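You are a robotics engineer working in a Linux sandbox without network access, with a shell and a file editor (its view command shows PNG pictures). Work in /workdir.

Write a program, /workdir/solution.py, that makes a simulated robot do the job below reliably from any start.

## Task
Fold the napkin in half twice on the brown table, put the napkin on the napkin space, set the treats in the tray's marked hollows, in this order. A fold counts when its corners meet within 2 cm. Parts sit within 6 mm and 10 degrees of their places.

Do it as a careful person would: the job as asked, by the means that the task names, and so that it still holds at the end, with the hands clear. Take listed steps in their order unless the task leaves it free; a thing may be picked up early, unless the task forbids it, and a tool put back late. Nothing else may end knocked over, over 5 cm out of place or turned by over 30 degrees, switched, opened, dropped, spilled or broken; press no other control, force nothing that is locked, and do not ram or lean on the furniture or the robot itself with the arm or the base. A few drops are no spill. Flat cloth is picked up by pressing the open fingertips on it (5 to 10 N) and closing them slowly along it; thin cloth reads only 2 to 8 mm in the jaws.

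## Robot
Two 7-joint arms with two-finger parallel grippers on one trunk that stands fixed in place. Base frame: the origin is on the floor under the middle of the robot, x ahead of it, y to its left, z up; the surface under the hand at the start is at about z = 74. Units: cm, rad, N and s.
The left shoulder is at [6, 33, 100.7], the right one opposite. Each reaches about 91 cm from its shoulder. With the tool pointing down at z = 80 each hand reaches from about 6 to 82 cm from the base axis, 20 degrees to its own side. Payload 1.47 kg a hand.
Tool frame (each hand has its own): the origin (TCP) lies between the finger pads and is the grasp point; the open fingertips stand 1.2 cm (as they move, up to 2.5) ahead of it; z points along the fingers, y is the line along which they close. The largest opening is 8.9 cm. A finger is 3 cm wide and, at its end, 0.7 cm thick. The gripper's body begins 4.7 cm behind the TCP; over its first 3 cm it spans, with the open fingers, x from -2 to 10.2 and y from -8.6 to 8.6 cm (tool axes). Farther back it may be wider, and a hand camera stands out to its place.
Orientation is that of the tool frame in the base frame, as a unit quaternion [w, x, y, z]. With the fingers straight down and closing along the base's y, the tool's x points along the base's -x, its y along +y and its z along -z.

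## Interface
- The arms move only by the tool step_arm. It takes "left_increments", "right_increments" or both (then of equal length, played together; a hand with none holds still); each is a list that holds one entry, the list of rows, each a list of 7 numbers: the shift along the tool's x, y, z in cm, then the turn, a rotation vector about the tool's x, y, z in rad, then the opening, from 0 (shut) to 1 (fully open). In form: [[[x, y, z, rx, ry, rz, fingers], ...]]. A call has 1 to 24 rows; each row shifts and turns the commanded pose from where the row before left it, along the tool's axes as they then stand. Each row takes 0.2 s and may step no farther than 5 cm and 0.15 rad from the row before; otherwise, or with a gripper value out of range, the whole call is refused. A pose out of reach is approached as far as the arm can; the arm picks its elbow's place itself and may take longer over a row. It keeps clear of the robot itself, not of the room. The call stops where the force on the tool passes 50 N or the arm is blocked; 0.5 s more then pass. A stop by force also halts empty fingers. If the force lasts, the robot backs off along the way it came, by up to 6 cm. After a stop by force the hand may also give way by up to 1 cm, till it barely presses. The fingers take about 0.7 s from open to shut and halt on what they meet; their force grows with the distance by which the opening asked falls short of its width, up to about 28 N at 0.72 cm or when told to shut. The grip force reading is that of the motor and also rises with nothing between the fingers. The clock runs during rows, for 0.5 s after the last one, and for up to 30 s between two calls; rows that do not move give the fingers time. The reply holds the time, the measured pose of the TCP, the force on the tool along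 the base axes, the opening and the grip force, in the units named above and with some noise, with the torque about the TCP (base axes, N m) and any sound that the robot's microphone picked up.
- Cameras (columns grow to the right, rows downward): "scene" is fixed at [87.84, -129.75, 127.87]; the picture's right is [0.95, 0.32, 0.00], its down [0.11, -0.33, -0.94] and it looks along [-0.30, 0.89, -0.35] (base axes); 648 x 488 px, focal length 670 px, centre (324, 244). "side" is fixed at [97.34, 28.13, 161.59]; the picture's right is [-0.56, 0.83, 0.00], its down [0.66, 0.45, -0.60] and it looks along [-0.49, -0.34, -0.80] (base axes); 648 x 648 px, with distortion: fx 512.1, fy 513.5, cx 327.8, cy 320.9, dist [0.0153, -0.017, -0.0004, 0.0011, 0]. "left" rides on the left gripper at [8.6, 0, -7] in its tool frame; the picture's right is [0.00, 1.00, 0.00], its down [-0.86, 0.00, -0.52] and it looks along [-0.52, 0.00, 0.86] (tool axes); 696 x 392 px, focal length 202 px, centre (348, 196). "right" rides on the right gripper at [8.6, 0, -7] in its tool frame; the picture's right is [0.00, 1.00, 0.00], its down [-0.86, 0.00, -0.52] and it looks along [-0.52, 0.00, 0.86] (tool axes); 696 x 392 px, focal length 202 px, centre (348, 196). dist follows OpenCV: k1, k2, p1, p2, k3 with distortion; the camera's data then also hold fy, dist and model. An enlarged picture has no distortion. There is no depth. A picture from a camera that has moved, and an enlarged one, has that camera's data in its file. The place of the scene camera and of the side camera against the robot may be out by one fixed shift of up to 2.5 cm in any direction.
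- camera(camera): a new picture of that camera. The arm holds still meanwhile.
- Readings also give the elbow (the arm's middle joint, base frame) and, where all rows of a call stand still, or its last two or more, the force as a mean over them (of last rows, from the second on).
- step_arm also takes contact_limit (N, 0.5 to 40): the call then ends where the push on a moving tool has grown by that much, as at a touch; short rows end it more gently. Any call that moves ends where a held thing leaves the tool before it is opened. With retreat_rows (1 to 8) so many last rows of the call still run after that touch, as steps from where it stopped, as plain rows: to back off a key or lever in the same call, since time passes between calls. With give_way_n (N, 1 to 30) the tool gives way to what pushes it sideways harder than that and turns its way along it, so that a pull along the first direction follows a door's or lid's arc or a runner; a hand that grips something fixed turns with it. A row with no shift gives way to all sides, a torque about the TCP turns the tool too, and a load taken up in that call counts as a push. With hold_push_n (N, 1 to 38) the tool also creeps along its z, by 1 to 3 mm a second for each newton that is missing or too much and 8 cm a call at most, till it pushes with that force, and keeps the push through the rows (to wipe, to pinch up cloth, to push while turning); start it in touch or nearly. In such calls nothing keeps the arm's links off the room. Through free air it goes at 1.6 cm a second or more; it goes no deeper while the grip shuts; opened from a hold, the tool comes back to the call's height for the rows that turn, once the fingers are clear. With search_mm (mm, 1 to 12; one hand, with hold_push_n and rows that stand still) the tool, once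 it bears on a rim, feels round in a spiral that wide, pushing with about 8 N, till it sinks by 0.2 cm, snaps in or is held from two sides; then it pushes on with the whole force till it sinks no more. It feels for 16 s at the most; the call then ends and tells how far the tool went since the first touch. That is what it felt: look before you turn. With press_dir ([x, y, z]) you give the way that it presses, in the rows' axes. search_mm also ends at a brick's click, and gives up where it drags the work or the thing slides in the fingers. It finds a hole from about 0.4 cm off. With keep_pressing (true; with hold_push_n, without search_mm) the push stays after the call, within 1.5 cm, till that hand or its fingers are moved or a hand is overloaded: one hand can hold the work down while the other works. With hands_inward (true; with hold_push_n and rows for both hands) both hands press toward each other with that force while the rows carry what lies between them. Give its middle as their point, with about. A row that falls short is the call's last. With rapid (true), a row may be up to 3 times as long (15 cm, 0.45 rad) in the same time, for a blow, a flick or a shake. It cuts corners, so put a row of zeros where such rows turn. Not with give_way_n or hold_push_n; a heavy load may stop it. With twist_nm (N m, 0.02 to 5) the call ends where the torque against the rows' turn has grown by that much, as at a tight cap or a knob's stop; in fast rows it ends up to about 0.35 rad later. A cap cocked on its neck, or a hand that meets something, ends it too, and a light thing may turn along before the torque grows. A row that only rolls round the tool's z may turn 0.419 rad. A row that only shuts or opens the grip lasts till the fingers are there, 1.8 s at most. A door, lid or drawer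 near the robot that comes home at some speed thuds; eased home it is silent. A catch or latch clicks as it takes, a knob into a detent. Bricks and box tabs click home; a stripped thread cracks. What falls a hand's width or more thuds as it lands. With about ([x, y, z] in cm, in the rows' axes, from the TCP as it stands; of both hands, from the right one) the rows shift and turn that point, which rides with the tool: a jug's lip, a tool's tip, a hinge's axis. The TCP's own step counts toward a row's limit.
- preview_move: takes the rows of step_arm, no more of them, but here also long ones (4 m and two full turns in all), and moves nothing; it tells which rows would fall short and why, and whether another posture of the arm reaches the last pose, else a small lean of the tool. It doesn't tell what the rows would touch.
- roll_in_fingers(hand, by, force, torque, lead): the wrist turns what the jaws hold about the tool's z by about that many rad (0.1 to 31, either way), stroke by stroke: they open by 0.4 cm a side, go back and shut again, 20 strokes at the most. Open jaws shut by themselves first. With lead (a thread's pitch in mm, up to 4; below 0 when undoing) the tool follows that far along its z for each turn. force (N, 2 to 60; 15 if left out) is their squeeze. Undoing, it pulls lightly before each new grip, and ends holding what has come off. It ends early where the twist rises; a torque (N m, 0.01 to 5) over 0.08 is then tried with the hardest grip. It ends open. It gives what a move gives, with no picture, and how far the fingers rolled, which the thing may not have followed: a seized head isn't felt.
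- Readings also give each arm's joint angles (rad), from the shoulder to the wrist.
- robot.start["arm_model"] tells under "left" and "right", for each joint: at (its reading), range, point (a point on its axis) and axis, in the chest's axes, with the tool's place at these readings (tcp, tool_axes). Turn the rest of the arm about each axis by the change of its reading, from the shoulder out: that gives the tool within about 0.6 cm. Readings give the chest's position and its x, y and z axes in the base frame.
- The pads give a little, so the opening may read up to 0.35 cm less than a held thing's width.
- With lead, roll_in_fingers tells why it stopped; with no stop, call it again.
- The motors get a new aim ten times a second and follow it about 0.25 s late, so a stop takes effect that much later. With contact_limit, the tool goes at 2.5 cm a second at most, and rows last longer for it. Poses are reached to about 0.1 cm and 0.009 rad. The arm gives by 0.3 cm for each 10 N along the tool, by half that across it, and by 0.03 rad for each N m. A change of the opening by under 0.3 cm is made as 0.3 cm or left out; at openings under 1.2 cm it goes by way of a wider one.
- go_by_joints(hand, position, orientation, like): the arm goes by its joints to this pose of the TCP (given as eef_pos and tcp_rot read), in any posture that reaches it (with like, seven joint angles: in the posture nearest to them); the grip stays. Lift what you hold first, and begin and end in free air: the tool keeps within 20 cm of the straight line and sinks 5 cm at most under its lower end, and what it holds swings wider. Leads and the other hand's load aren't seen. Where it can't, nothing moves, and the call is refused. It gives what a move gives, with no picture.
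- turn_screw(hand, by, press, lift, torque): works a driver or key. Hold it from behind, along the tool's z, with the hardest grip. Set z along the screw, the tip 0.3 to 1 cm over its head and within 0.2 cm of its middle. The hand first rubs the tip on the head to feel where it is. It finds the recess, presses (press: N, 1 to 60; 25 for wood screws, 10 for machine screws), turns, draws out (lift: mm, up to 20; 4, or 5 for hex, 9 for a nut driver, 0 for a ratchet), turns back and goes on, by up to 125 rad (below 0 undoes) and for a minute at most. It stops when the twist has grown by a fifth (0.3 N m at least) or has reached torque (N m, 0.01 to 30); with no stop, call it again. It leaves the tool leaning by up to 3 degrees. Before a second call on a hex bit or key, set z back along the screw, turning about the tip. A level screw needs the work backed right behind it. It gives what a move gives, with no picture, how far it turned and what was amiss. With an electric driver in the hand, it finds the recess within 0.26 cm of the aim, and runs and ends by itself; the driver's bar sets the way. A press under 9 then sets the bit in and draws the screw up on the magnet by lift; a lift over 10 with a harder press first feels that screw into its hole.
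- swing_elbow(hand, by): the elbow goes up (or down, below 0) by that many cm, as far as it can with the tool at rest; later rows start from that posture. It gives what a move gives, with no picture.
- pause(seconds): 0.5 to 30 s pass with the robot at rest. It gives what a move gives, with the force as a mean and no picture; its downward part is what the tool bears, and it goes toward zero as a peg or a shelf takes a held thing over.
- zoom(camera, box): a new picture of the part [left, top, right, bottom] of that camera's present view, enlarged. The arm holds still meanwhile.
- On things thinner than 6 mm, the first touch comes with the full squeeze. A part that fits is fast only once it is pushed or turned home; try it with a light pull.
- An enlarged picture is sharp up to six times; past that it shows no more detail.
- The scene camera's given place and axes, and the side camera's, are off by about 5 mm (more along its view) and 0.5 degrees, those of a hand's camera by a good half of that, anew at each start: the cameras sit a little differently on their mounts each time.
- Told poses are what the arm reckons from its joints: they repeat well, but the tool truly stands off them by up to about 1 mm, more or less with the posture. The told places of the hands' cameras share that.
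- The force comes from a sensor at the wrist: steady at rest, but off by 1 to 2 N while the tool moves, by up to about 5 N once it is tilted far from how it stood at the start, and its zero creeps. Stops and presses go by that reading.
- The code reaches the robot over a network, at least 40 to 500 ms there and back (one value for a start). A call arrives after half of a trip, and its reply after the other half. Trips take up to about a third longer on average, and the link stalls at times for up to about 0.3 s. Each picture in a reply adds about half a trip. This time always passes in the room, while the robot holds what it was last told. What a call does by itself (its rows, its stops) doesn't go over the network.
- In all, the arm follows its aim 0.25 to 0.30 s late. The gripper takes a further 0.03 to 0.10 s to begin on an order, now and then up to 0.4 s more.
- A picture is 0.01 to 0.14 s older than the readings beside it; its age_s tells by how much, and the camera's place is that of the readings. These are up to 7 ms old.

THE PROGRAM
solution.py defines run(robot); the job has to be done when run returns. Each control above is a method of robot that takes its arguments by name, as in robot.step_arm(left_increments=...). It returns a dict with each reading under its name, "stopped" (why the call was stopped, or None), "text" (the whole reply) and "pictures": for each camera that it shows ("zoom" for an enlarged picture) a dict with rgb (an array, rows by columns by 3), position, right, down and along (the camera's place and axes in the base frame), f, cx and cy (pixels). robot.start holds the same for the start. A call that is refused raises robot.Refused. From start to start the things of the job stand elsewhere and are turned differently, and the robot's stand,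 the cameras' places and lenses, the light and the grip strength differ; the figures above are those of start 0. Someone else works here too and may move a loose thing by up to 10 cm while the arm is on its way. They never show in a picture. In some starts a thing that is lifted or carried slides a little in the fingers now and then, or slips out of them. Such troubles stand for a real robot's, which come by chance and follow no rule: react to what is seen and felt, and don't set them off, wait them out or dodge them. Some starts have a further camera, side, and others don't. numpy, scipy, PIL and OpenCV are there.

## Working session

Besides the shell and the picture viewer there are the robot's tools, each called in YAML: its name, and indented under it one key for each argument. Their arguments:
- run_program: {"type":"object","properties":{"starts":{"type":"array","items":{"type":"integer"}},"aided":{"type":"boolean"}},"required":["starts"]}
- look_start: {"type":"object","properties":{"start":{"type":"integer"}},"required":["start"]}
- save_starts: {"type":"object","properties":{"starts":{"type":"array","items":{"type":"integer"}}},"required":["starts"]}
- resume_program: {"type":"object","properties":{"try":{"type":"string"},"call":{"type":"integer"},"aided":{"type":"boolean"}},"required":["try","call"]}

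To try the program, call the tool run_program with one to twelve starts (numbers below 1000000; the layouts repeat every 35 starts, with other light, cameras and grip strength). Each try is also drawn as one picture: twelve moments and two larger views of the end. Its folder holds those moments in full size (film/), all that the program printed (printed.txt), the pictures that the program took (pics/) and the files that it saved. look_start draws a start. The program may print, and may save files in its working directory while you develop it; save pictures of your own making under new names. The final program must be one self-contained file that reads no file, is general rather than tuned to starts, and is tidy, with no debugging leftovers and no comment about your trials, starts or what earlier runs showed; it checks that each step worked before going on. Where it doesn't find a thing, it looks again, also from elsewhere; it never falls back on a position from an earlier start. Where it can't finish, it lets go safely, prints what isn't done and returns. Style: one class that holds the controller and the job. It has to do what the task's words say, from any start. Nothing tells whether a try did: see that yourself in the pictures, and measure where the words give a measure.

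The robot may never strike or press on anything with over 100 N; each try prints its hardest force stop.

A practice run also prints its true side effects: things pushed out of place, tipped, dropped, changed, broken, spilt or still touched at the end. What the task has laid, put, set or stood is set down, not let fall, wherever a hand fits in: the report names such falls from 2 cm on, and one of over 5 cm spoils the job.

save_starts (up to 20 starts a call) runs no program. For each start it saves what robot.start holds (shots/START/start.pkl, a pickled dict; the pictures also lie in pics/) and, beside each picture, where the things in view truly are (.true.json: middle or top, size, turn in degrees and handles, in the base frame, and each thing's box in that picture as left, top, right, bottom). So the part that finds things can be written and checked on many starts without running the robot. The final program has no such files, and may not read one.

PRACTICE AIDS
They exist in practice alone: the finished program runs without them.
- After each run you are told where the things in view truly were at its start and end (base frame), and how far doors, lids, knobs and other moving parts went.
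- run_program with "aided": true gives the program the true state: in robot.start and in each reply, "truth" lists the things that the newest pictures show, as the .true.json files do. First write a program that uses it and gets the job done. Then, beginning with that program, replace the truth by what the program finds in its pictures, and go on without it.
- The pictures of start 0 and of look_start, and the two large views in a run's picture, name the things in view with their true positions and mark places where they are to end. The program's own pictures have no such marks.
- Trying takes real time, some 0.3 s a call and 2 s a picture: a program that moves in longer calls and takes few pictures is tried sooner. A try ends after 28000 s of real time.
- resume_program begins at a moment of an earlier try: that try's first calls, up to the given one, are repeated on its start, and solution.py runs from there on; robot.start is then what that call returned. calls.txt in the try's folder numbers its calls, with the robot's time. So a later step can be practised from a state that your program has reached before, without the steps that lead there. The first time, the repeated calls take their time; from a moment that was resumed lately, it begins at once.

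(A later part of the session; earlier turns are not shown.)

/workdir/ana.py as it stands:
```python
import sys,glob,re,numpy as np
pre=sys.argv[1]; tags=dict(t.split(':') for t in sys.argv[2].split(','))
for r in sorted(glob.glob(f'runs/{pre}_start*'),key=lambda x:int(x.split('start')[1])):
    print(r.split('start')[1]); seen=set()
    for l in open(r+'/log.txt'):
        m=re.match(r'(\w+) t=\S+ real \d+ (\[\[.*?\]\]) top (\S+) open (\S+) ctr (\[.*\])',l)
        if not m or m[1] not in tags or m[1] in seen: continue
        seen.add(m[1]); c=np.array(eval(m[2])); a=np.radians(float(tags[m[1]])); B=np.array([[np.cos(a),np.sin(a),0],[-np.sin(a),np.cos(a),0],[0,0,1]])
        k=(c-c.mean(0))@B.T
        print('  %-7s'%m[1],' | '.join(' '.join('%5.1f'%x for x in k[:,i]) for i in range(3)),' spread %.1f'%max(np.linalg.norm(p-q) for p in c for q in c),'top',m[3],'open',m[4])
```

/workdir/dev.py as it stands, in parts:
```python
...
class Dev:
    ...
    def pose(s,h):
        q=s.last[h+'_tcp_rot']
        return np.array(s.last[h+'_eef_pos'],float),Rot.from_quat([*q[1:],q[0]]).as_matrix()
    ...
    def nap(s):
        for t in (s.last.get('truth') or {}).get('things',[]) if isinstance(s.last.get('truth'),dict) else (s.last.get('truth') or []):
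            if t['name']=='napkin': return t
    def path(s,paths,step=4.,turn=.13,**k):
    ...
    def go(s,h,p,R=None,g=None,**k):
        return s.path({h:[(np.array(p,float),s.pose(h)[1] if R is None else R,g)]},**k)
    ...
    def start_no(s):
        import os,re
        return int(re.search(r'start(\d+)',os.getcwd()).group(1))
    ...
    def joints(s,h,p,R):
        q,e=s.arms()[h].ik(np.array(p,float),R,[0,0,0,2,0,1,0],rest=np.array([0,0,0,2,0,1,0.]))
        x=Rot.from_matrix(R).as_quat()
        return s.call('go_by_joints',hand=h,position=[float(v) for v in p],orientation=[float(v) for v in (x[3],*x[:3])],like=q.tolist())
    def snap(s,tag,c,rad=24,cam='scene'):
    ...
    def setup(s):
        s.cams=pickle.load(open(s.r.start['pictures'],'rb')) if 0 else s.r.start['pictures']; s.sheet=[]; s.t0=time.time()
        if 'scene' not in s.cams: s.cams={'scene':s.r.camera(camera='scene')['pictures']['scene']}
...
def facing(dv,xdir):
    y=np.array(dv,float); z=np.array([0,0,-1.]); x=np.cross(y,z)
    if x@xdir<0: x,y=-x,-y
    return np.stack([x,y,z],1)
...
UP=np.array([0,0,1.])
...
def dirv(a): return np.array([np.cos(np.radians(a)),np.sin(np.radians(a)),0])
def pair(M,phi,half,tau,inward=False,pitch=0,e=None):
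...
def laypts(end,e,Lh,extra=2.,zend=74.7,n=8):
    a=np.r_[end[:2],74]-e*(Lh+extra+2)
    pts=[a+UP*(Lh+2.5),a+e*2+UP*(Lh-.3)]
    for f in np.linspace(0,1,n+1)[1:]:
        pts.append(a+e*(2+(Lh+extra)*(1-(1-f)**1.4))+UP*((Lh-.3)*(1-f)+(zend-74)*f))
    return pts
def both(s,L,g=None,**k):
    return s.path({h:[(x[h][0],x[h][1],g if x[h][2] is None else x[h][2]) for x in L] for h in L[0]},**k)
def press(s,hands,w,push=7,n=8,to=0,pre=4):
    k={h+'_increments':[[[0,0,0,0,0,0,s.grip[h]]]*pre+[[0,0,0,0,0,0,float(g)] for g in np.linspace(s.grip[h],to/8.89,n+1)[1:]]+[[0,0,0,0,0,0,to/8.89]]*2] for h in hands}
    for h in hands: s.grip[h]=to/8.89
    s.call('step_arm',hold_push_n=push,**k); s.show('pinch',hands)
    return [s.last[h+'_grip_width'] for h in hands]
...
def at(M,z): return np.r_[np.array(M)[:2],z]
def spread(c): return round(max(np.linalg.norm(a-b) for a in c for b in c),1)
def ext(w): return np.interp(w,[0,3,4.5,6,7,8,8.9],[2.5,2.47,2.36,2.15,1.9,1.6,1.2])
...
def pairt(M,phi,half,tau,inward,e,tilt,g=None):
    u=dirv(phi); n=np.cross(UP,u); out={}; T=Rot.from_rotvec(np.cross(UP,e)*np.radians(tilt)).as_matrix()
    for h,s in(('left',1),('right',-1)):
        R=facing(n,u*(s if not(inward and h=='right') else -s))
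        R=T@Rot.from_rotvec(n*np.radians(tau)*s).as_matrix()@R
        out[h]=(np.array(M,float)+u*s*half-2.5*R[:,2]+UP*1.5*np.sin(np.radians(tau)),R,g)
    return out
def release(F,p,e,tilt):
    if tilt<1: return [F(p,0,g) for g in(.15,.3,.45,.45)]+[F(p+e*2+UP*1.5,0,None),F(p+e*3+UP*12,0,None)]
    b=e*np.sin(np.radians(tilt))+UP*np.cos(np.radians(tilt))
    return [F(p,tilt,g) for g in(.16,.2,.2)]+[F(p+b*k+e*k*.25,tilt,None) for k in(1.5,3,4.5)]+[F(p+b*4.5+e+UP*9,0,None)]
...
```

View /workdir/v/m.png

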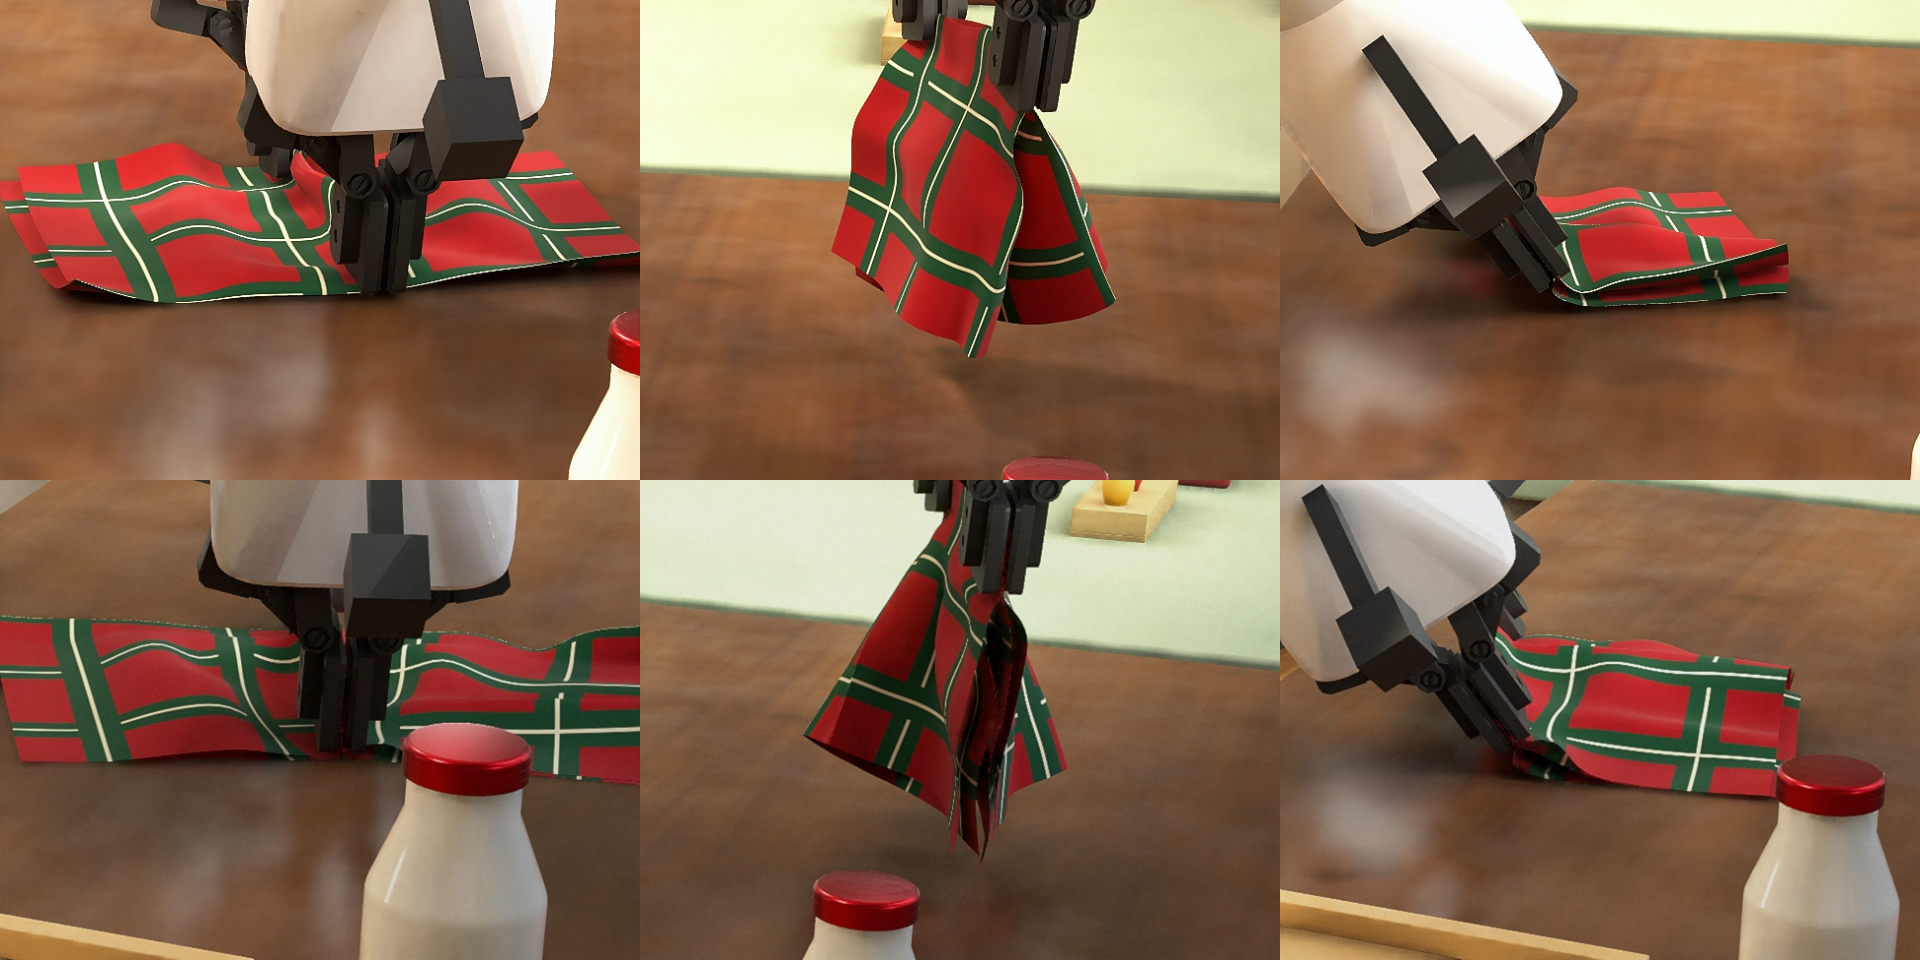

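```bash
cd /workdir && for r in 014 015 016; do echo "=== $r"; sed -n 3,4p runs/${r}_start9/solution.py | cut -c1-330; python ana.py $r iron:20,open2:20,end:0 | cut -c1-112; done; grep -h SHORT runs/025_start{9,79,149,289}/log.txt | cut -c1-90
```

```text
=== 014
# iron, extra, w2, half, tau, final mode
V=[(0,8,7,6.2,8,'in'),(1,8,7,6.2,8,'flip'),(0,4,7,6.2,8,'tilt'),(1,4,7,6.2,8,'in'),(0,8,6.3,6.2,8,'flip'),(0,8,7,6.5,5,'tilt')]
9
  iron     16.2 -15.8 -16.1  15.7 |   0.4   0.4  -0.4  -0.4 |  -0.0  -0.0   0.1  -0.0  spread 32.2 top 75.9 open
  open2     0.5  -0.6  -0.4   0.5 |  -0.1   0.6  -0.3  -0.3 |  -0.0   0.0  -0.0   0.0  spread 1.4 top 76.3 open 
  end       0.3  -0.5  -0.0   0.3 |  -0.1   0.7  -0.2  -0.3 |   0.0   0.0  -0.1   0.0  spread 1.3 top 76.9 open 
44
  iron     16.1 -15.7 -16.1  15.7 |  -0.1   0.7  -0.0  -0.5 |  -0.0  -0.0   0.1  -0.0  spread 32.1 top 75.0 open
  open2     0.8  -0.5  -0.4   0.1 |  -0.2   0.9  -0.1  -0.7 |  -0.1   0.0  -0.1   0.1  spread 1.7 top 77.5 open 
  end      -0.4   0.0  -0.4   0.8 |  -0.2   1.0  -0.1  -0.7 |   0.2   0.0   0.2  -0.5  spread 1.9 top 77.0 open 
79
  iron     16.1 -15.7 -16.1  15.7 |   0.3   0.4  -0.2  -0.5 |  -0.0  -0.0   0.1  -0.0  spread 32.2 top 75.7 open
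  open2     0.6  -0.4  -0.4   0.3 |  -0.2   0.8  -0.1  -0.5 |  -0.0   0.0  -0.0   0.0  spread 1.5 top 76.4 open 
  end       0.5  -0.6  -0.1   0.1 |  -0.2   0.8   0.1  -0.5 |  -0.0   0.1  -0.0   0.1  spread 1.5 top 76.3 open 
114
  iron     16.0 -15.8 -16.1  15.8 |  -0.1   0.8  -0.1  -0.6 |  -0.1  -0.1   0.1   0.0  spread 32.1 top 75.2 open
  open2     0.5  -0.1  -0.2  -0.2 |  -0.5   1.7  -0.2  -1.1 |  -0.1   0.0  -0.1   0.1  spread 2.8 top 76.2 open 
  end       0.2   0.0   0.1  -0.4 |  -0.8   1.9   0.2  -1.2 |  -0.1   0.0  -0.1   0.1  spread 3.1 top 76.4 open 
149
  iron     16.0 -15.8 -16.1  15.9 |   0.1   0.6  -0.3  -0.3 |  -0.0  -0.0   0.1  -0.0  spread 32.1 top 75.8 open
  open2     1.0   0.1  -0.6  -0.5 |   0.2   0.9  -0.5  -0.6 |  -0.0  -0.0  -0.0   0.1  spread 1.8 top 76.2 open 
  end      -0.6  -0.3  -0.0   0.9 |   0.1   0.8  -0.4  -0.4 |  -0.2   0.3   0.4  -0.4  spread 1.8 top 78.2 open 
184
  iron     16.1 -15.5 -16.0  15.4 |   0.3   0.4  -0.4  -0.3 |  -0.2  -0.2  -0.1   0.4  spread 32.1 top 76.0 open
  open2     0.2  -0.3  -3.1   3.2 |   0.1   0.7  -0.3  -0.5 |   0.0   0.0   0.0   0.0  spread 6.2 top 82.2 open 
  end       0.6  -0.6  -3.9   3.9 |   0.2   0.5  -1.1   0.5 |  -0.2  -0.2   0.7  -0.2  spread 8.0 top 81.1 open 
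=== 015
# tilt1, extra1, tilt2, tilt3
V=[(35,2,0,38),(35,2,25,38),(20,2,15,38),(45,2,35,38),(35,6,25,20),(0,6,25,38)]
9
  open2     0.9  -0.8  -0.6   0.5 |  -0.2   0.6  -0.2  -0.2 |  -0.0   0.0  -0.0   0.0  spread 1.9 top 77.1 open 
  end       1.1  -1.0  -0.9   0.9 |  -0.2   0.3  -0.2   0.2 |  -0.1   0.0  -0.1   0.1  spread 2.2 top 77.6 open 
44
  open2    -0.3  -0.1   0.5  -0.1 |  -0.4   0.6   0.1  -0.3 |  -0.0   0.0  -0.0   0.0  spread 1.0 top 76.1 open 
  end       1.5   1.1  -1.0  -1.6 |   0.9   2.0  -1.5  -1.5 |   0.2   1.2  -1.0  -0.4  spread 4.7 top 80.1 open 
79
  open2    -0.3  -0.1  -0.0   0.4 |  -0.8   0.4  -0.0   0.4 |  -0.1   0.0  -0.1   0.1  spread 1.4 top 76.0 open 
  end      -0.1   0.1  -0.3   0.2 |  -1.3   0.1  -0.5   1.7 |  -0.0  -0.0  -0.0   0.2  spread 3.0 top 77.5 open 
114
  open2     1.0  -0.6  -0.2  -0.1 |   0.8  -0.3  -1.0   0.5 |  -0.2  -0.0   0.2   0.0  spread 2.2 top 76.1 open 
  end       1.3   0.9  -3.0   0.7 |   2.0   0.6  -2.5  -0.2 |  -1.2   0.0   1.0   0.0  spread 6.6 top 80.5 open 
149
  open2     0.7  -0.1   0.1  -0.6 |   0.1   0.3   0.1  -0.5 |  -0.2  -0.1  -0.2   0.4  spread 1.5 top 76.3 open 
  end       0.6  -0.1   0.2  -0.5 |   0.3   0.2   0.2  -0.8 |  -0.2  -0.1  -0.2   0.4  spread 1.7 top 76.3 open 
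184
  open2     0.6  -0.2  -0.1  -0.3 |  -0.4   1.0   0.2  -0.8 |  -0.2   0.2  -0.2   0.1  spread 1.8 top 75.9 open 
  end       0.5   0.1   0.1  -0.5 |  -0.4   1.2   0.2  -1.0 |  -0.2   0.2  -0.2   0.2  spread 2.3 top 77.4 open 
=== 016
# tilt1, extra1, tilt2, tilt3
V=[(0,3,4,7,45),(0,6,4,7,38),(0,0,4,7,45),(20,0,4,7,50),(0,3,2,6.5,45),(12,3,4,7,48)]
9
  open2     0.8   0.1  -1.2   0.4 |  -0.1   0.9  -0.8  -0.0 |  -0.0  -0.0  -0.0   0.2  spread 2.2 top 76.8 open 
  end       0.4   0.5  -1.4   0.6 |  -0.5   1.2  -0.7   0.1 |  -0.0  -0.0  -0.0   0.2  spread 2.7 top 77.3 open 
44
  open2     1.1  -1.3  -0.1   0.3 |   0.2  -0.2  -0.0  -0.0 |  -0.0   0.0  -0.0   0.0  spread 2.4 top 76.5 open 
  end       1.0  -1.2   0.1   0.2 |   0.2  -0.3  -0.1   0.3 |  -0.1   0.0  -0.1   0.1  spread 2.3 top 77.7 open 
79
  open2     0.9  -0.2  -0.8   0.2 |  -0.1   0.7  -0.8   0.1 |   0.0   0.0  -0.1   0.1  spread 1.8 top 76.1 open 
  end       0.9  -0.2  -1.1   0.3 |  -0.3   1.1  -0.8   0.0 |  -0.2   0.0  -0.2   0.5  spread 2.1 top 77.0 open 
114
  open2     1.5  -0.9  -0.7   0.0 |  -0.3   0.8   0.2  -0.6 |  -0.1   0.0  -0.1   0.2  spread 2.6 top 76.2 open 
  end       1.6  -1.1  -1.1   0.5 |  -0.1   0.7  -0.3  -0.2 |  -0.1   0.0  -0.1   0.1  spread 2.8 top 77.2 open 
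149
  open2     1.1  -0.7  -0.8   0.4 |  -0.3   0.1   0.0   0.2 |  -0.2  -0.1  -0.2   0.3  spread 1.9 top 76.8 open 
  end       0.6  -0.4  -0.5   0.4 |  -0.8   0.7  -0.0   0.2 |  -0.1  -0.1  -0.1   0.3  spread 1.9 top 77.7 open 
184
  open2    -0.0  -0.2   0.1   0.2 |  -0.6   0.3  -0.0   0.4 |  -0.0   0.0  -0.0   0.0  spread 1.1 top 76.8 open 
  end       0.2  -0.4   0.0   0.1 |  -0.6   0.1   0.0   0.3 |  -0.0   0.0  -0.0   0.0  spread 0.9 top 76.6 open 
SHORT right 0.6 0.01 10 time_s: 46.5 | left_eef_pos: [52.98, 24.41, 90.52] | left_tcp_rot:
SHORT right 0.6 0.01 10 time_s: 43.6 | left_eef_pos: [53.07, 24.32, 90.61] | left_tcp_rot:
SHORT right 10.0 0.01 8 time_s: 77.4 | left_eef_pos: [44.98, 44.92, 99.91] | left_tcp_rot:
SHORT left 0.7 0.01 9 time_s: 66.0 | left_eef_pos: [42.85, 12.98, 76.98] | left_tcp_rot: [
SHORT right 0.7 0.01 10 time_s: 49.2 | left_eef_pos: [52.99, 24.45, 90.4] | left_tcp_rot: 
SHORT left 0.7 0.0 9 time_s: 70.9 | left_eef_pos: [42.73, 12.67, 77.0] | left_tcp_rot: [0.
SHORT right 10.0 0.01 8 time_s: 93.6 | left_eef_pos: [44.94, 45.03, 99.98] | left_tcp_rot:
```

```bash
cd /workdir
cat > exp/s3.py <<'E'
import sys; sys.path.insert(0,'/workdir')
from dev import *
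# w2, s_free, s_crease, tilt2, tilt1
V=[(7,.3,.3,0,30),(7,.3,.3,0,42),(7,.2,.5,0,30),(7,.45,.45,0,42),(7,0,0,22,30),(7,0,0,22,42),(8.89,.3,.3,0,30),(8.89,.3,.3,0,42),(8.89,.2,.6,0,30),(8.89,.55,.55,0,42),(8.89,0,0,22,30),(8.89,0,.3,22,42)]
H=('left','right')
def fold1(d,t1):
    w=4.6; cl=1
    c=np.array(d.nap()['own_corners']); M=c.mean(0)
    u=c[0]+c[3]-c[1]-c[2]; phi=np.degrees(np.arctan2(u[1],u[0]))
    P=pair(at(M,92),phi,14,0,True)
    for h in H: d.joints(h,*P[h][:2])
    d.both([pair(at(M,z),phi,14,0,True) for z in(79,74.6)],w/8.89)
    d.ws=d.press(H,w); Lh=16-w/2; p1=20; e=dirv(p1+90*cl); pts=laypts(np.array([48,12,74])+e*5.3,e,Lh,zend=74.8+t1*.012)
    pts=pts+[pts[-1]+e*t1*.02]
    L=[pair(at(M,pts[0][2]),phi,14,0,True)]+[pair(at(M+(pts[0]-M)*f,pts[0][2]),phi+(p1-phi)*f,14,0,True) for f in np.linspace(0,1,9)[1:]]
    d.both(L,step=2.5)
    F=lambda p,t,g=None:pairt(p,p1,14,0,True,e,t,g)
    d.both([F(p,t) for p,t in zip(pts[1:],np.interp(range(len(pts)-1),[1,len(pts)-3],[0,t1]))],step=2.5)
    d.both(release(F,pts[-1],e,t1))
    d.snap('open',M+[0,0,3]); c=d.oc
    u=c[0]+c[3]-c[1]-c[2]; p2=np.degrees(np.arctan2(u[1],u[0]))+90
    d.both([{'left':(d.pose('left')[0]+[0,8,0],d.pose('left')[1],None),'right':(d.pose('right')[0]+[0,-16,0],d.pose('right')[1],None)}])
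    return c.mean(0)+dirv(p2)*7.7*cl,p2
def run(robot):
    d=Dev(robot); d.setup(); v=V[(d.start_no()-9)//35]; w2,sf,sc,t2,t1=v; ex,half,tau=4,6.2,10
    M,p2=fold1(d,t1); e=dirv(p2+90); u=dirv(p2)
    M=M-e*(sf+sc)/2; dp=np.degrees((sf-sc)/2/half)
    def P(p,half): 
        o=pair(p,p2,half,tau); return {h:(o[h][0]-e*(sc-sf)/2*s,o[h][1],None) for h,s in(('left',1),('right',-1))}
    d.both([P(at(M,88),12),P(at(M,80),half),P(at(M,74.8-2.5+ext(w2)+(2.5-ext(w2))*.3),half)],w2/8.89,turn=.15)
    d.ws+=d.press(H,w2,n=12); d.snap('pinch',M,12)
    Lh=16-w2/2; pts=laypts(np.array([41,8.,74]),e,Lh,zend=75.5)
    pts=[p-e*(ex-2) for p in pts]+[pts[-1],pts[-1]-UP*(.5-t2*.01)]
    d.both([pair(p,p2,half,tau) for p in [at(M,pts[0][2]),pts[0]]],step=2.5); d.snap('hang2',pts[0]-UP*7,14)
    F=lambda p,t,g=None:pairt(p,p2,half,tau,False,e,t,g)
    d.both([F(p,t) for p,t in zip(pts[1:],np.interp(range(len(pts)-1),[1,len(pts)-4],[0,t2]))],step=2.)
    d.both(release(F,pts[-1],e,t2))
    d.snap('open2',pts[-1]-e*5,12); s2=spread(d.oc); c=d.oc; K=np.array(d.ctr)
    # fence
    h='right'; a=-(c@-e).min(); b=(c@u).max(); C=e*a+u*b
    R=Rot.from_rotvec(np.cross(UP,u)*np.radians(15)).as_matrix()@facing(e,u); Q=at(K+e*3.5+u*1,74.6)-2.5*R[:,2]
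    R2=Rot.from_rotvec(np.cross(UP,-u)*np.radians(0)).as_matrix()@facing(e,-u)
    d.go('right',at(C-e*4-u*6,88),R2,0)
    d.go('left',Q+UP*8,R,0); d.go('left',Q+UP*1.5); d.go('left',Q-UP*.6,R,step=.3,contact_limit=2)
    A=at(C+u*1.3,76.45)
    d.path({h:[(A-e*4+UP*3,R2,None),(A-e*4,R2,None)]}); d.path({h:[(A-e*.8,R2,None),(A-e*3,R2,None),(A-e*3+UP*3,R2,None)]},step=.8); d.snap('fenceA',C+UP*74,10)
    A=at(C+e*1.3,76.45)
    d.path({h:[(A-u*5+UP*3,R2,None),(A-u*5,R2,None)]}); d.path({h:[(A-u*1.5,R2,None),(A-u*4,R2,None),(A-u*4+UP*8,R2,None)]},step=.8)
    d.go('left',Q+UP*8); d.snap('fenceB',C+UP*74,10)
    print(v,d.ws,'fold2',s2,'fence',spread(d.oc),'real %.0f'%(time.time()-d.t0))
E
cp exp/s3.py solution.py
```

```text
(no output)
```

run_program:
  starts: [9,44,79,114,149,184,219,254,289,324,359,394]
  aided: true

```text
start 9: the program ran to its end; ended at 70 s after 28 calls; force stops 0; side effects: none; picture: runs/026_start9/film.png
truly, at the start (base frame, cm): napkin middle [44.9, 19.4, 74.2], its own corners [[28.7, 34.8, 74.0], [29.0, 3.7, 74.0], [60.9, 3.6, 74.1], [60.6, 35.5, 74.0]], 100% lying open; brown table top [61.0, -5.0, 74.0], turned -90.0 degrees; napkin space top [40.6, -24.9, 74.8], turned -90.0 degrees; wooden treat tray middle [40.6, -34.0, 74.9], turned -90.0 degrees; small milk bottle middle [58.3, -16.3, 79.2], turned -78.0 degrees; mince pie middle [67.8, -21.0, 75.4], turned -178.0 degrees; small orange middle [61.1, -39.9, 76.2], turned 114.0 degrees; small apple middle [58.9, -31.1, 76.4], turned -89.0 degrees; carrot middle [68.6, -6.7, 75.1], turned 22.0 degrees
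truly, at the end (base frame, cm): napkin middle [45.0, 8.6, 74.5], its own corners [[54.4, 4.7, 74.0], [53.1, 3.9, 74.1], [53.3, 3.6, 74.5], [54.2, 4.7, 74.1]], 23% lying open; brown table top [61.0, -5.0, 74.0], turned -90.0 degrees; napkin space top [40.6, -24.9, 74.8], turned -90.0 degrees; wooden treat tray middle [40.6, -34.0, 74.9], turned -90.0 degrees; small milk bottle middle [58.3, -16.3, 79.2], turned -78.0 degrees; mince pie middle [67.8, -21.0, 75.4], turned -178.0 degrees; small orange middle [61.1, -39.9, 76.2], turned 114.0 degrees; small apple middle [58.9, -31.1, 76.4], turned -89.0 degrees; carrot middle [68.6, -6.7, 75.1], turned 22.0 degrees; blue greeting card middle [87.0, 7.0, 79.3], turned -81.0 degrees; green greeting card middle [87.0, 23.0, 79.3], turned -96.0 degrees
(7, 0.3, 0.3, 0, 30) [0.14, 0.14, 0.22, 0.25] fold2 2.8 fence 1.6 real 661

start 44: the program ran to its end; ended at 73 s after 28 calls; force stops 0; side effects: none; picture: runs/026_start44/film.png
truly, at the start (base frame, cm): napkin middle [44.9, 19.4, 74.2], its own corners [[28.7, 34.8, 74.0], [29.0, 3.7, 74.0], [60.9, 3.6, 74.1], [60.6, 35.5, 74.0]], 100% lying open; brown table top [61.0, -5.0, 74.0], turned -90.0 degrees; napkin space top [40.6, -24.9, 74.8], turned -90.0 degrees; wooden treat tray middle [40.6, -34.0, 74.9], turned -90.0 degrees; small milk bottle middle [58.3, -16.3, 79.2], turned -78.0 degrees; mince pie middle [67.8, -21.0, 75.4], turned -178.0 degrees; small orange middle [61.1, -39.9, 76.2], turned 114.0 degrees; small apple middle [58.9, -31.1, 76.4], turned -89.0 degrees; carrot middle [68.6, -6.7, 75.1], turned 22.0 degrees
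truly, at the end (base frame, cm): napkin middle [44.7, 9.0, 74.3], its own corners [[54.6, 4.8, 74.0], [53.5, 4.4, 74.1], [53.6, 4.3, 74.0], [53.7, 4.5, 74.1]], 23% lying open; brown table top [61.0, -5.0, 74.0], turned -90.0 degrees; napkin space top [40.6, -24.9, 74.8], turned -90.0 degrees; wooden treat tray middle [40.6, -34.0, 74.9], turned -90.0 degrees; small milk bottle middle [58.3, -16.3, 79.2], turned -78.0 degrees; mince pie middle [67.8, -21.0, 75.4], turned -178.0 degrees; small orange middle [61.1, -39.9, 76.2], turned 114.0 degrees; small apple middle [58.9, -31.1, 76.4], turned -89.0 degrees; carrot middle [68.6, -6.7, 75.1], turned 22.0 degrees; blue greeting card middle [87.0, 7.0, 79.3], turned -81.0 degrees; green greeting card middle [87.0, 23.0, 79.3], turned -96.0 degrees
(7, 0.3, 0.3, 0, 42) [0.16, 0.16, 0.24, 0.2] fold2 1.3 fence 1.2 real 667

start 79: the program ran to its end; ended at 68 s after 28 calls; force stops 0; side effects: none; picture: runs/026_start79/film.png
truly, at the start (base frame, cm): napkin middle [44.9, 19.4, 74.2], its own corners [[28.6, 34.8, 74.0], [29.0, 3.7, 74.0], [60.9, 3.6, 74.1], [60.6, 35.6, 74.0]], 100% lying open; brown table top [61.0, -5.0, 74.0], turned -90.0 degrees; napkin space top [40.6, -24.9, 74.8], turned -90.0 degrees; wooden treat tray middle [40.7, -34.0, 74.9], turned -90.0 degrees; small milk bottle middle [58.3, -16.3, 79.2], turned -78.0 degrees; mince pie middle [67.8, -21.0, 75.4], turned -178.0 degrees; small orange middle [61.1, -39.9, 76.2], turned 114.0 degrees; small apple middle [58.9, -31.1, 76.4], turned -89.0 degrees; carrot middle [68.6, -6.7, 75.1], turned 22.0 degrees
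truly, at the end (base frame, cm): napkin middle [47.5, 10.8, 74.3], its own corners [[64.7, 9.4, 74.0], [35.0, -0.4, 74.0], [35.1, -1.0, 74.7], [64.3, 9.0, 74.1]], 47% lying open; brown table top [61.0, -5.0, 74.0], turned -90.0 degrees; napkin space top [40.6, -24.9, 74.8], turned -90.0 degrees; wooden treat tray middle [40.7, -34.0, 74.9], turned -90.0 degrees; small milk bottle middle [58.3, -16.3, 79.2], turned -78.0 degrees; mince pie middle [67.8, -21.0, 75.4], turned -178.0 degrees; small orange middle [61.1, -39.9, 76.2], turned 114.0 degrees; small apple middle [58.9, -31.1, 76.4], turned -89.0 degrees; carrot middle [68.6, -6.7, 75.1], turned 22.0 degrees; blue greeting card middle [87.0, 7.0, 79.3], turned -81.0 degrees; green greeting card middle [87.0, 23.0, 79.3], turned -96.0 degrees
(7, 0.2, 0.5, 0, 30) [0.15, 0.15, 5.95, 5.67] fold2 31.2 fence 31.4 real 477

start 114: the program ran to its end; ended at 84 s after 28 calls; force stops 0; side effects: none; picture: runs/026_start114/film.png
truly, at the start (base frame, cm): napkin middle [44.9, 19.4, 74.2], its own corners [[28.7, 34.8, 74.0], [29.0, 3.7, 74.0], [60.9, 3.6, 74.1], [60.6, 35.5, 74.0]], 100% lying open; brown table top [61.0, -5.0, 74.0], turned -90.0 degrees; napkin space top [40.6, -24.9, 74.8], turned -90.0 degrees; wooden treat tray middle [40.6, -34.0, 74.9], turned -90.0 degrees; small milk bottle middle [58.3, -16.3, 79.2], turned -78.0 degrees; mince pie middle [67.8, -21.0, 75.4], turned -178.0 degrees; small orange middle [61.1, -39.9, 76.2], turned 114.0 degrees; small apple middle [58.9, -31.1, 76.4], turned -89.0 degrees; carrot middle [68.6, -6.7, 75.1], turned 22.0 degrees
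truly, at the end (base frame, cm): napkin middle [44.7, 8.9, 74.4], its own corners [[54.5, 5.4, 74.1], [54.2, 5.5, 74.1], [54.3, 5.4, 74.0], [53.2, 4.6, 74.7]], 22% lying open; brown table top [61.0, -5.0, 74.0], turned -90.0 degrees; napkin space top [40.6, -24.9, 74.8], turned -90.0 degrees; wooden treat tray middle [40.6, -34.0, 74.9], turned -90.0 degrees; small milk bottle middle [58.3, -16.3, 79.2], turned -78.0 degrees; mince pie middle [67.8, -21.0, 75.4], turned -178.0 degrees; small orange middle [61.1, -39.9, 76.2], turned 114.0 degrees; small apple middle [58.9, -31.1, 76.4], turned -89.0 degrees; carrot middle [68.6, -6.7, 75.1], turned 22.0 degrees; blue greeting card middle [87.0, 7.0, 79.3], turned -81.0 degrees; green greeting card middle [87.0, 23.0, 79.3], turned -96.0 degrees
(7, 0.45, 0.45, 0, 42) [0.16, 0.16, 0.24, 0.2] fold2 1.5 fence 1.6 real 684

start 149: the program ran to its end; ended at 75 s after 28 calls; force stops 1, the hardest at 50 N; side effects: none; picture: runs/026_start149/film.png
truly, at the start (base frame, cm): napkin middle [44.9, 19.4, 74.2], its own corners [[28.7, 34.8, 74.0], [29.0, 3.7, 74.0], [60.9, 3.6, 74.1], [60.6, 35.5, 74.0]], 100% lying open; brown table top [61.0, -5.0, 74.0], turned -90.0 degrees; napkin space top [40.6, -24.9, 74.8], turned -90.0 degrees; wooden treat tray middle [40.6, -34.0, 74.9], turned -90.0 degrees; small milk bottle middle [58.3, -16.3, 79.2], turned -78.0 degrees; mince pie middle [67.8, -21.0, 75.4], turned -178.0 degrees; small orange middle [61.1, -39.9, 76.2], turned 114.0 degrees; small apple middle [58.9, -31.1, 76.4], turned -89.0 degrees; carrot middle [68.6, -6.7, 75.1], turned 22.0 degrees
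truly, at the end (base frame, cm): napkin middle [44.9, 8.8, 74.4], its own corners [[54.5, 4.3, 74.0], [53.7, 4.9, 74.1], [54.2, 4.5, 74.0], [54.0, 4.0, 74.1]], 23% lying open; brown table top [61.0, -5.0, 74.0], turned -90.0 degrees; napkin space top [40.6, -24.9, 74.8], turned -90.0 degrees; wooden treat tray middle [40.6, -34.0, 74.9], turned -90.0 degrees; small milk bottle middle [58.3, -16.3, 79.2], turned -78.0 degrees; mince pie middle [67.8, -21.0, 75.4], turned -178.0 degrees; small orange middle [61.1, -39.9, 76.2], turned 114.0 degrees; small apple middle [58.9, -31.1, 76.4], turned -89.0 degrees; carrot middle [68.6, -6.7, 75.1], turned 22.0 degrees; blue greeting card middle [87.0, 7.0, 79.3], turned -81.0 degrees; green greeting card middle [87.0, 23.0, 79.3], turned -96.0 degrees
(7, 0, 0, 22, 30) [0.16, 0.16, 0.23, 0.21] fold2 1.1 fence 1.0 real 681

start 184: the program ran to its end; ended at 76 s after 28 calls; force stops 0; side effects: none; picture: runs/026_start184/film.png
truly, at the start (base frame, cm): napkin middle [44.9, 19.4, 74.2], its own corners [[28.7, 34.8, 74.0], [29.0, 3.7, 74.0], [60.9, 3.6, 74.1], [60.6, 35.5, 74.0]], 100% lying open; brown table top [61.0, -5.0, 74.0], turned -90.0 degrees; napkin space top [40.6, -24.9, 74.8], turned -90.0 degrees; wooden treat tray middle [40.6, -34.0, 74.9], turned -90.0 degrees; small milk bottle middle [58.3, -16.3, 79.2], turned -78.0 degrees; mince pie middle [67.8, -21.0, 75.4], turned -178.0 degrees; small orange middle [61.1, -39.9, 76.2], turned 114.0 degrees; small apple middle [58.9, -31.1, 76.4], turned -89.0 degrees; carrot middle [68.6, -6.7, 75.1], turned 22.0 degrees
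truly, at the end (base frame, cm): napkin middle [44.6, 8.6, 74.3], its own corners [[53.3, 3.5, 74.1], [52.8, 3.9, 74.2], [54.1, 4.1, 74.0], [53.7, 3.9, 74.7]], 23% lying open; brown table top [61.0, -5.0, 74.0], turned -90.0 degrees; napkin space top [40.6, -24.9, 74.8], turned -90.0 degrees; wooden treat tray middle [40.6, -34.0, 74.9], turned -90.0 degrees; small milk bottle middle [58.3, -16.3, 79.2], turned -78.0 degrees; mince pie middle [67.8, -21.0, 75.4], turned -178.0 degrees; small orange middle [61.1, -39.9, 76.2], turned 114.0 degrees; small apple middle [58.9, -31.1, 76.4], turned -89.0 degrees; carrot middle [68.6, -6.7, 75.1], turned 22.0 degrees; blue greeting card middle [87.0, 7.0, 79.3], turned -81.0 degrees; green greeting card middle [87.0, 23.0, 79.3], turned -96.0 degrees
(7, 0, 0, 22, 42) [0.15, 0.15, 0.23, 0.19] fold2 1.5 fence 1.3 real 721

start 219: the program ran to its end; ended at 85 s after 28 calls; force stops 0; side effects: none; picture: runs/026_start219/film.png
truly, at the start (base frame, cm): napkin middle [44.9, 19.4, 74.2], its own corners [[28.7, 34.8, 74.0], [29.0, 3.7, 74.0], [60.9, 3.6, 74.1], [60.6, 35.5, 74.0]], 100% lying open; brown table top [61.0, -5.0, 74.0], turned -90.0 degrees; napkin space top [40.6, -24.9, 74.8], turned -90.0 degrees; wooden treat tray middle [40.6, -34.0, 74.9], turned -90.0 degrees; small milk bottle middle [58.3, -16.3, 79.2], turned -78.0 degrees; mince pie middle [67.8, -21.0, 75.4], turned -178.0 degrees; small orange middle [61.1, -39.9, 76.2], turned 114.0 degrees; small apple middle [58.9, -31.1, 76.4], turned -89.0 degrees; carrot middle [68.6, -6.7, 75.1], turned 22.0 degrees
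truly, at the end (base frame, cm): napkin middle [46.1, 7.4, 75.0], its own corners [[54.6, 1.4, 74.1], [52.7, 1.2, 74.0], [51.3, 0.3, 74.0], [53.3, 0.1, 74.6]], 22% lying open; brown table top [61.0, -5.0, 74.0], turned -90.0 degrees; napkin space top [40.6, -24.9, 74.8], turned -90.0 degrees; wooden treat tray middle [40.6, -34.0, 74.9], turned -90.0 degrees; small milk bottle middle [58.3, -16.3, 79.2], turned -78.0 degrees; mince pie middle [67.8, -21.0, 75.4], turned -178.0 degrees; small orange middle [61.1, -39.9, 76.2], turned 114.0 degrees; small apple middle [58.9, -31.1, 76.4], turned -89.0 degrees; carrot middle [68.6, -6.7, 75.1], turned 22.0 degrees; blue greeting card middle [87.0, 7.0, 79.3], turned -81.0 degrees; green greeting card middle [87.0, 23.0, 79.3], turned -96.0 degrees
(8.89, 0.3, 0.3, 0, 30) [0.16, 0.16, 0.0, 0.2] fold2 3.6 fence 3.5 real 701

start 254: the program ran to its end; ended at 74 s after 28 calls; force stops 0; side effects: none; picture: runs/026_start254/film.png
truly, at the start (base frame, cm): napkin middle [44.9, 19.4, 74.2], its own corners [[28.7, 34.8, 74.0], [29.0, 3.7, 74.0], [60.9, 3.6, 74.1], [60.6, 35.5, 74.0]], 100% lying open; brown table top [61.0, -5.0, 74.0], turned -90.0 degrees; napkin space top [40.6, -24.9, 74.8], turned -90.0 degrees; wooden treat tray middle [40.6, -34.0, 74.9], turned -90.0 degrees; small milk bottle middle [58.3, -16.3, 79.2], turned -78.0 degrees; mince pie middle [67.8, -21.0, 75.4], turned -178.0 degrees; small orange middle [61.1, -39.9, 76.2], turned 114.0 degrees; small apple middle [58.9, -31.1, 76.4], turned -89.0 degrees; carrot middle [68.6, -6.7, 75.1], turned 22.0 degrees
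truly, at the end (base frame, cm): napkin middle [44.2, 8.7, 74.5], its own corners [[53.9, 4.3, 74.0], [53.4, 4.5, 74.1], [53.6, 4.6, 74.0], [53.3, 4.1, 74.3]], 22% lying open; brown table top [61.0, -5.0, 74.0], turned -90.0 degrees; napkin space top [40.6, -24.9, 74.8], turned -90.0 degrees; wooden treat tray middle [40.6, -34.0, 74.9], turned -90.0 degrees; small milk bottle middle [58.3, -16.3, 79.2], turned -78.0 degrees; mince pie middle [67.8, -21.0, 75.4], turned -178.0 degrees; small orange middle [61.1, -39.9, 76.2], turned 114.0 degrees; small apple middle [58.9, -31.1, 76.4], turned -89.0 degrees; carrot middle [68.6, -6.7, 75.1], turned 22.0 degrees; blue greeting card middle [87.0, 7.0, 79.3], turned -81.0 degrees; green greeting card middle [87.0, 23.0, 79.3], turned -96.0 degrees
(8.89, 0.3, 0.3, 0, 42) [0.2, 0.17, 0.24, 0.2] fold2 0.7 fence 0.7 real 653

start 289: the program ran to its end; ended at 78 s after 28 calls; force stops 0; side effects: none; picture: runs/026_start289/film.png
truly, at the start (base frame, cm): napkin middle [44.9, 19.4, 74.2], its own corners [[28.7, 34.8, 74.0], [29.0, 3.7, 74.0], [60.9, 3.6, 74.1], [60.6, 35.5, 74.0]], 100% lying open; brown table top [61.0, -5.0, 74.0], turned -90.0 degrees; napkin space top [40.6, -24.9, 74.8], turned -90.0 degrees; wooden treat tray middle [40.6, -34.0, 74.9], turned -90.0 degrees; small milk bottle middle [58.3, -16.3, 79.2], turned -78.0 degrees; mince pie middle [67.8, -21.0, 75.4], turned -178.0 degrees; small orange middle [61.1, -39.9, 76.2], turned 114.0 degrees; small apple middle [58.9, -31.1, 76.4], turned -89.0 degrees; carrot middle [68.6, -6.7, 75.1], turned 22.0 degrees; blue greeting card middle [87.0, 7.0, 79.3], turned -81.0 degrees
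truly, at the end (base frame, cm): napkin middle [44.2, 8.7, 74.6], its own corners [[53.7, 4.6, 74.4], [53.6, 4.7, 74.3], [53.7, 4.7, 74.0], [53.1, 4.5, 74.4]], 22% lying open; brown table top [61.0, -5.0, 74.0], turned -90.0 degrees; napkin space top [40.6, -24.9, 74.8], turned -90.0 degrees; wooden treat tray middle [40.6, -34.0, 74.9], turned -90.0 degrees; small milk bottle middle [58.3, -16.3, 79.2], turned -78.0 degrees; mince pie middle [67.8, -21.0, 75.4], turned -178.0 degrees; small orange middle [61.1, -39.9, 76.2], turned 114.0 degrees; small apple middle [58.9, -31.1, 76.4], turned -89.0 degrees; carrot middle [68.6, -6.7, 75.1], turned 22.0 degrees; blue greeting card middle [87.0, 7.0, 79.3], turned -81.0 degrees; green greeting card middle [87.0, 23.0, 79.3], turned -96.0 degrees
(8.89, 0.2, 0.6, 0, 30) [0.16, 0.16, 0.24, 0.24] fold2 0.6 fence 0.7 real 711

start 324: the program ran to its end; ended at 82 s after 28 calls; force stops 0; side effects: none; picture: runs/026_start324/film.png
truly, at the start (base frame, cm): napkin middle [44.9, 19.4, 74.2], its own corners [[28.6, 34.8, 74.0], [29.0, 3.7, 74.0], [60.9, 3.6, 74.1], [60.6, 35.6, 74.0]], 100% lying open; brown table top [61.0, -5.0, 74.0], turned -90.0 degrees; napkin space top [40.6, -24.9, 74.8], turned -90.0 degrees; wooden treat tray middle [40.7, -34.0, 74.9], turned -90.0 degrees; small milk bottle middle [58.3, -16.3, 79.2], turned -78.0 degrees; mince pie middle [67.8, -21.0, 75.4], turned -178.0 degrees; small orange middle [61.1, -39.9, 76.2], turned 114.0 degrees; small apple middle [58.9, -31.1, 76.4], turned -89.0 degrees; carrot middle [68.6, -6.7, 75.1], turned 22.0 degrees
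truly, at the end (base frame, cm): napkin middle [44.6, 8.1, 74.7], its own corners [[53.5, 2.9, 74.0], [53.0, 3.0, 74.1], [53.5, 3.7, 74.1], [52.9, 2.6, 74.1]], 21% lying open; brown table top [61.0, -5.0, 74.0], turned -90.0 degrees; napkin space top [40.6, -24.9, 74.8], turned -90.0 degrees; wooden treat tray middle [40.7, -34.0, 74.9], turned -90.0 degrees; small milk bottle middle [58.3, -16.3, 79.2], turned -78.0 degrees; mince pie middle [67.8, -21.0, 75.4], turned -178.0 degrees; small orange middle [61.1, -39.9, 76.2], turned 114.0 degrees; small apple middle [58.9, -31.1, 76.4], turned -89.0 degrees; carrot middle [68.6, -6.7, 75.1], turned 22.0 degrees; blue greeting card middle [87.0, 7.0, 79.3], turned -81.0 degrees; green greeting card middle [87.0, 23.0, 79.3], turned -96.0 degrees
(8.89, 0.55, 0.55, 0, 42) [0.15, 0.15, 0.2, 0.2] fold2 1.1 fence 1.3 real 793

start 359: the program ran to its end; ended at 80 s after 28 calls; force stops 0; side effects: none; picture: runs/026_start359/film.png
truly, at the start (base frame, cm): napkin middle [44.9, 19.4, 74.2], its own corners [[28.7, 34.8, 74.0], [29.0, 3.7, 74.0], [60.9, 3.6, 74.1], [60.6, 35.5, 74.0]], 100% lying open; brown table top [61.0, -5.0, 74.0], turned -90.0 degrees; napkin space top [40.6, -24.9, 74.8], turned -90.0 degrees; wooden treat tray middle [40.6, -34.0, 74.9], turned -90.0 degrees; small milk bottle middle [58.3, -16.3, 79.2], turned -78.0 degrees; mince pie middle [67.8, -21.0, 75.4], turned -178.0 degrees; small orange middle [61.1, -39.9, 76.2], turned 114.0 degrees; small apple middle [58.9, -31.1, 76.4], turned -89.0 degrees; carrot middle [68.6, -6.7, 75.1], turned 22.0 degrees
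truly, at the end (base frame, cm): napkin middle [44.7, 8.7, 74.4], its own corners [[54.0, 4.3, 74.6], [53.1, 4.4, 74.1], [53.4, 4.3, 74.0], [53.7, 4.4, 74.7]], 23% lying open; brown table top [61.0, -5.0, 74.0], turned -90.0 degrees; napkin space top [40.6, -24.9, 74.8], turned -90.0 degrees; wooden treat tray middle [40.6, -34.0, 74.9], turned -90.0 degrees; small milk bottle middle [58.3, -16.3, 79.2], turned -78.0 degrees; mince pie middle [67.8, -21.0, 75.4], turned -178.0 degrees; small orange middle [61.1, -39.9, 76.2], turned 114.0 degrees; small apple middle [58.9, -31.1, 76.4], turned -89.0 degrees; carrot middle [68.6, -6.7, 75.1], turned 22.0 degrees; blue greeting card middle [87.0, 7.0, 79.3], turned -81.0 degrees; green greeting card middle [87.0, 23.0, 79.3], turned -96.0 degrees
(8.89, 0, 0, 22, 30) [0.17, 0.17, 0.25, 0.2] fold2 1.9 fence 1.0 real 656

start 394: the program ran to its end; ended at 77 s after 28 calls; force stops 0; side effects: none; picture: runs/026_start394/film.png
truly, at the start (base frame, cm): napkin middle [44.9, 19.4, 74.2], its own corners [[28.7, 34.8, 74.0], [29.0, 3.7, 74.0], [60.9, 3.6, 74.1], [60.6, 35.5, 74.0]], 100% lying open; brown table top [61.0, -5.0, 74.0], turned -90.0 degrees; napkin space top [40.6, -24.9, 74.8], turned -90.0 degrees; wooden treat tray middle [40.6, -34.0, 74.9], turned -90.0 degrees; small milk bottle middle [58.3, -16.3, 79.2], turned -78.0 degrees; mince pie middle [67.8, -21.0, 75.4], turned -178.0 degrees; small orange middle [61.1, -39.9, 76.2], turned 114.0 degrees; small apple middle [58.9, -31.1, 76.4], turned -89.0 degrees; carrot middle [68.6, -6.7, 75.1], turned 22.0 degrees
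truly, at the end (base frame, cm): napkin middle [44.7, 8.7, 74.5], its own corners [[54.4, 3.6, 74.0], [53.6, 4.8, 74.1], [53.8, 4.9, 74.0], [53.8, 5.0, 74.3]], 23% lying open; brown table top [61.0, -5.0, 74.0], turned -90.0 degrees; napkin space top [40.6, -24.9, 74.8], turned -90.0 degrees; wooden treat tray middle [40.6, -34.0, 74.9], turned -90.0 degrees; small milk bottle middle [58.3, -16.3, 79.2], turned -78.0 degrees; mince pie middle [67.8, -21.0, 75.4], turned -178.0 degrees; small orange middle [61.1, -39.9, 76.2], turned 114.0 degrees; small apple middle [58.9, -31.1, 76.4], turned -89.0 degrees; carrot middle [68.6, -6.7, 75.1], turned 22.0 degrees; blue greeting card middle [87.0, 7.0, 79.3], turned -81.0 degrees; green greeting card middle [87.0, 23.0, 79.3], turned -96.0 degrees
(8.89, 0, 0.3, 22, 42) [0.16, 0.16, 0.23, 0.2] fold2 1.5 fence 1.6 real 650
```

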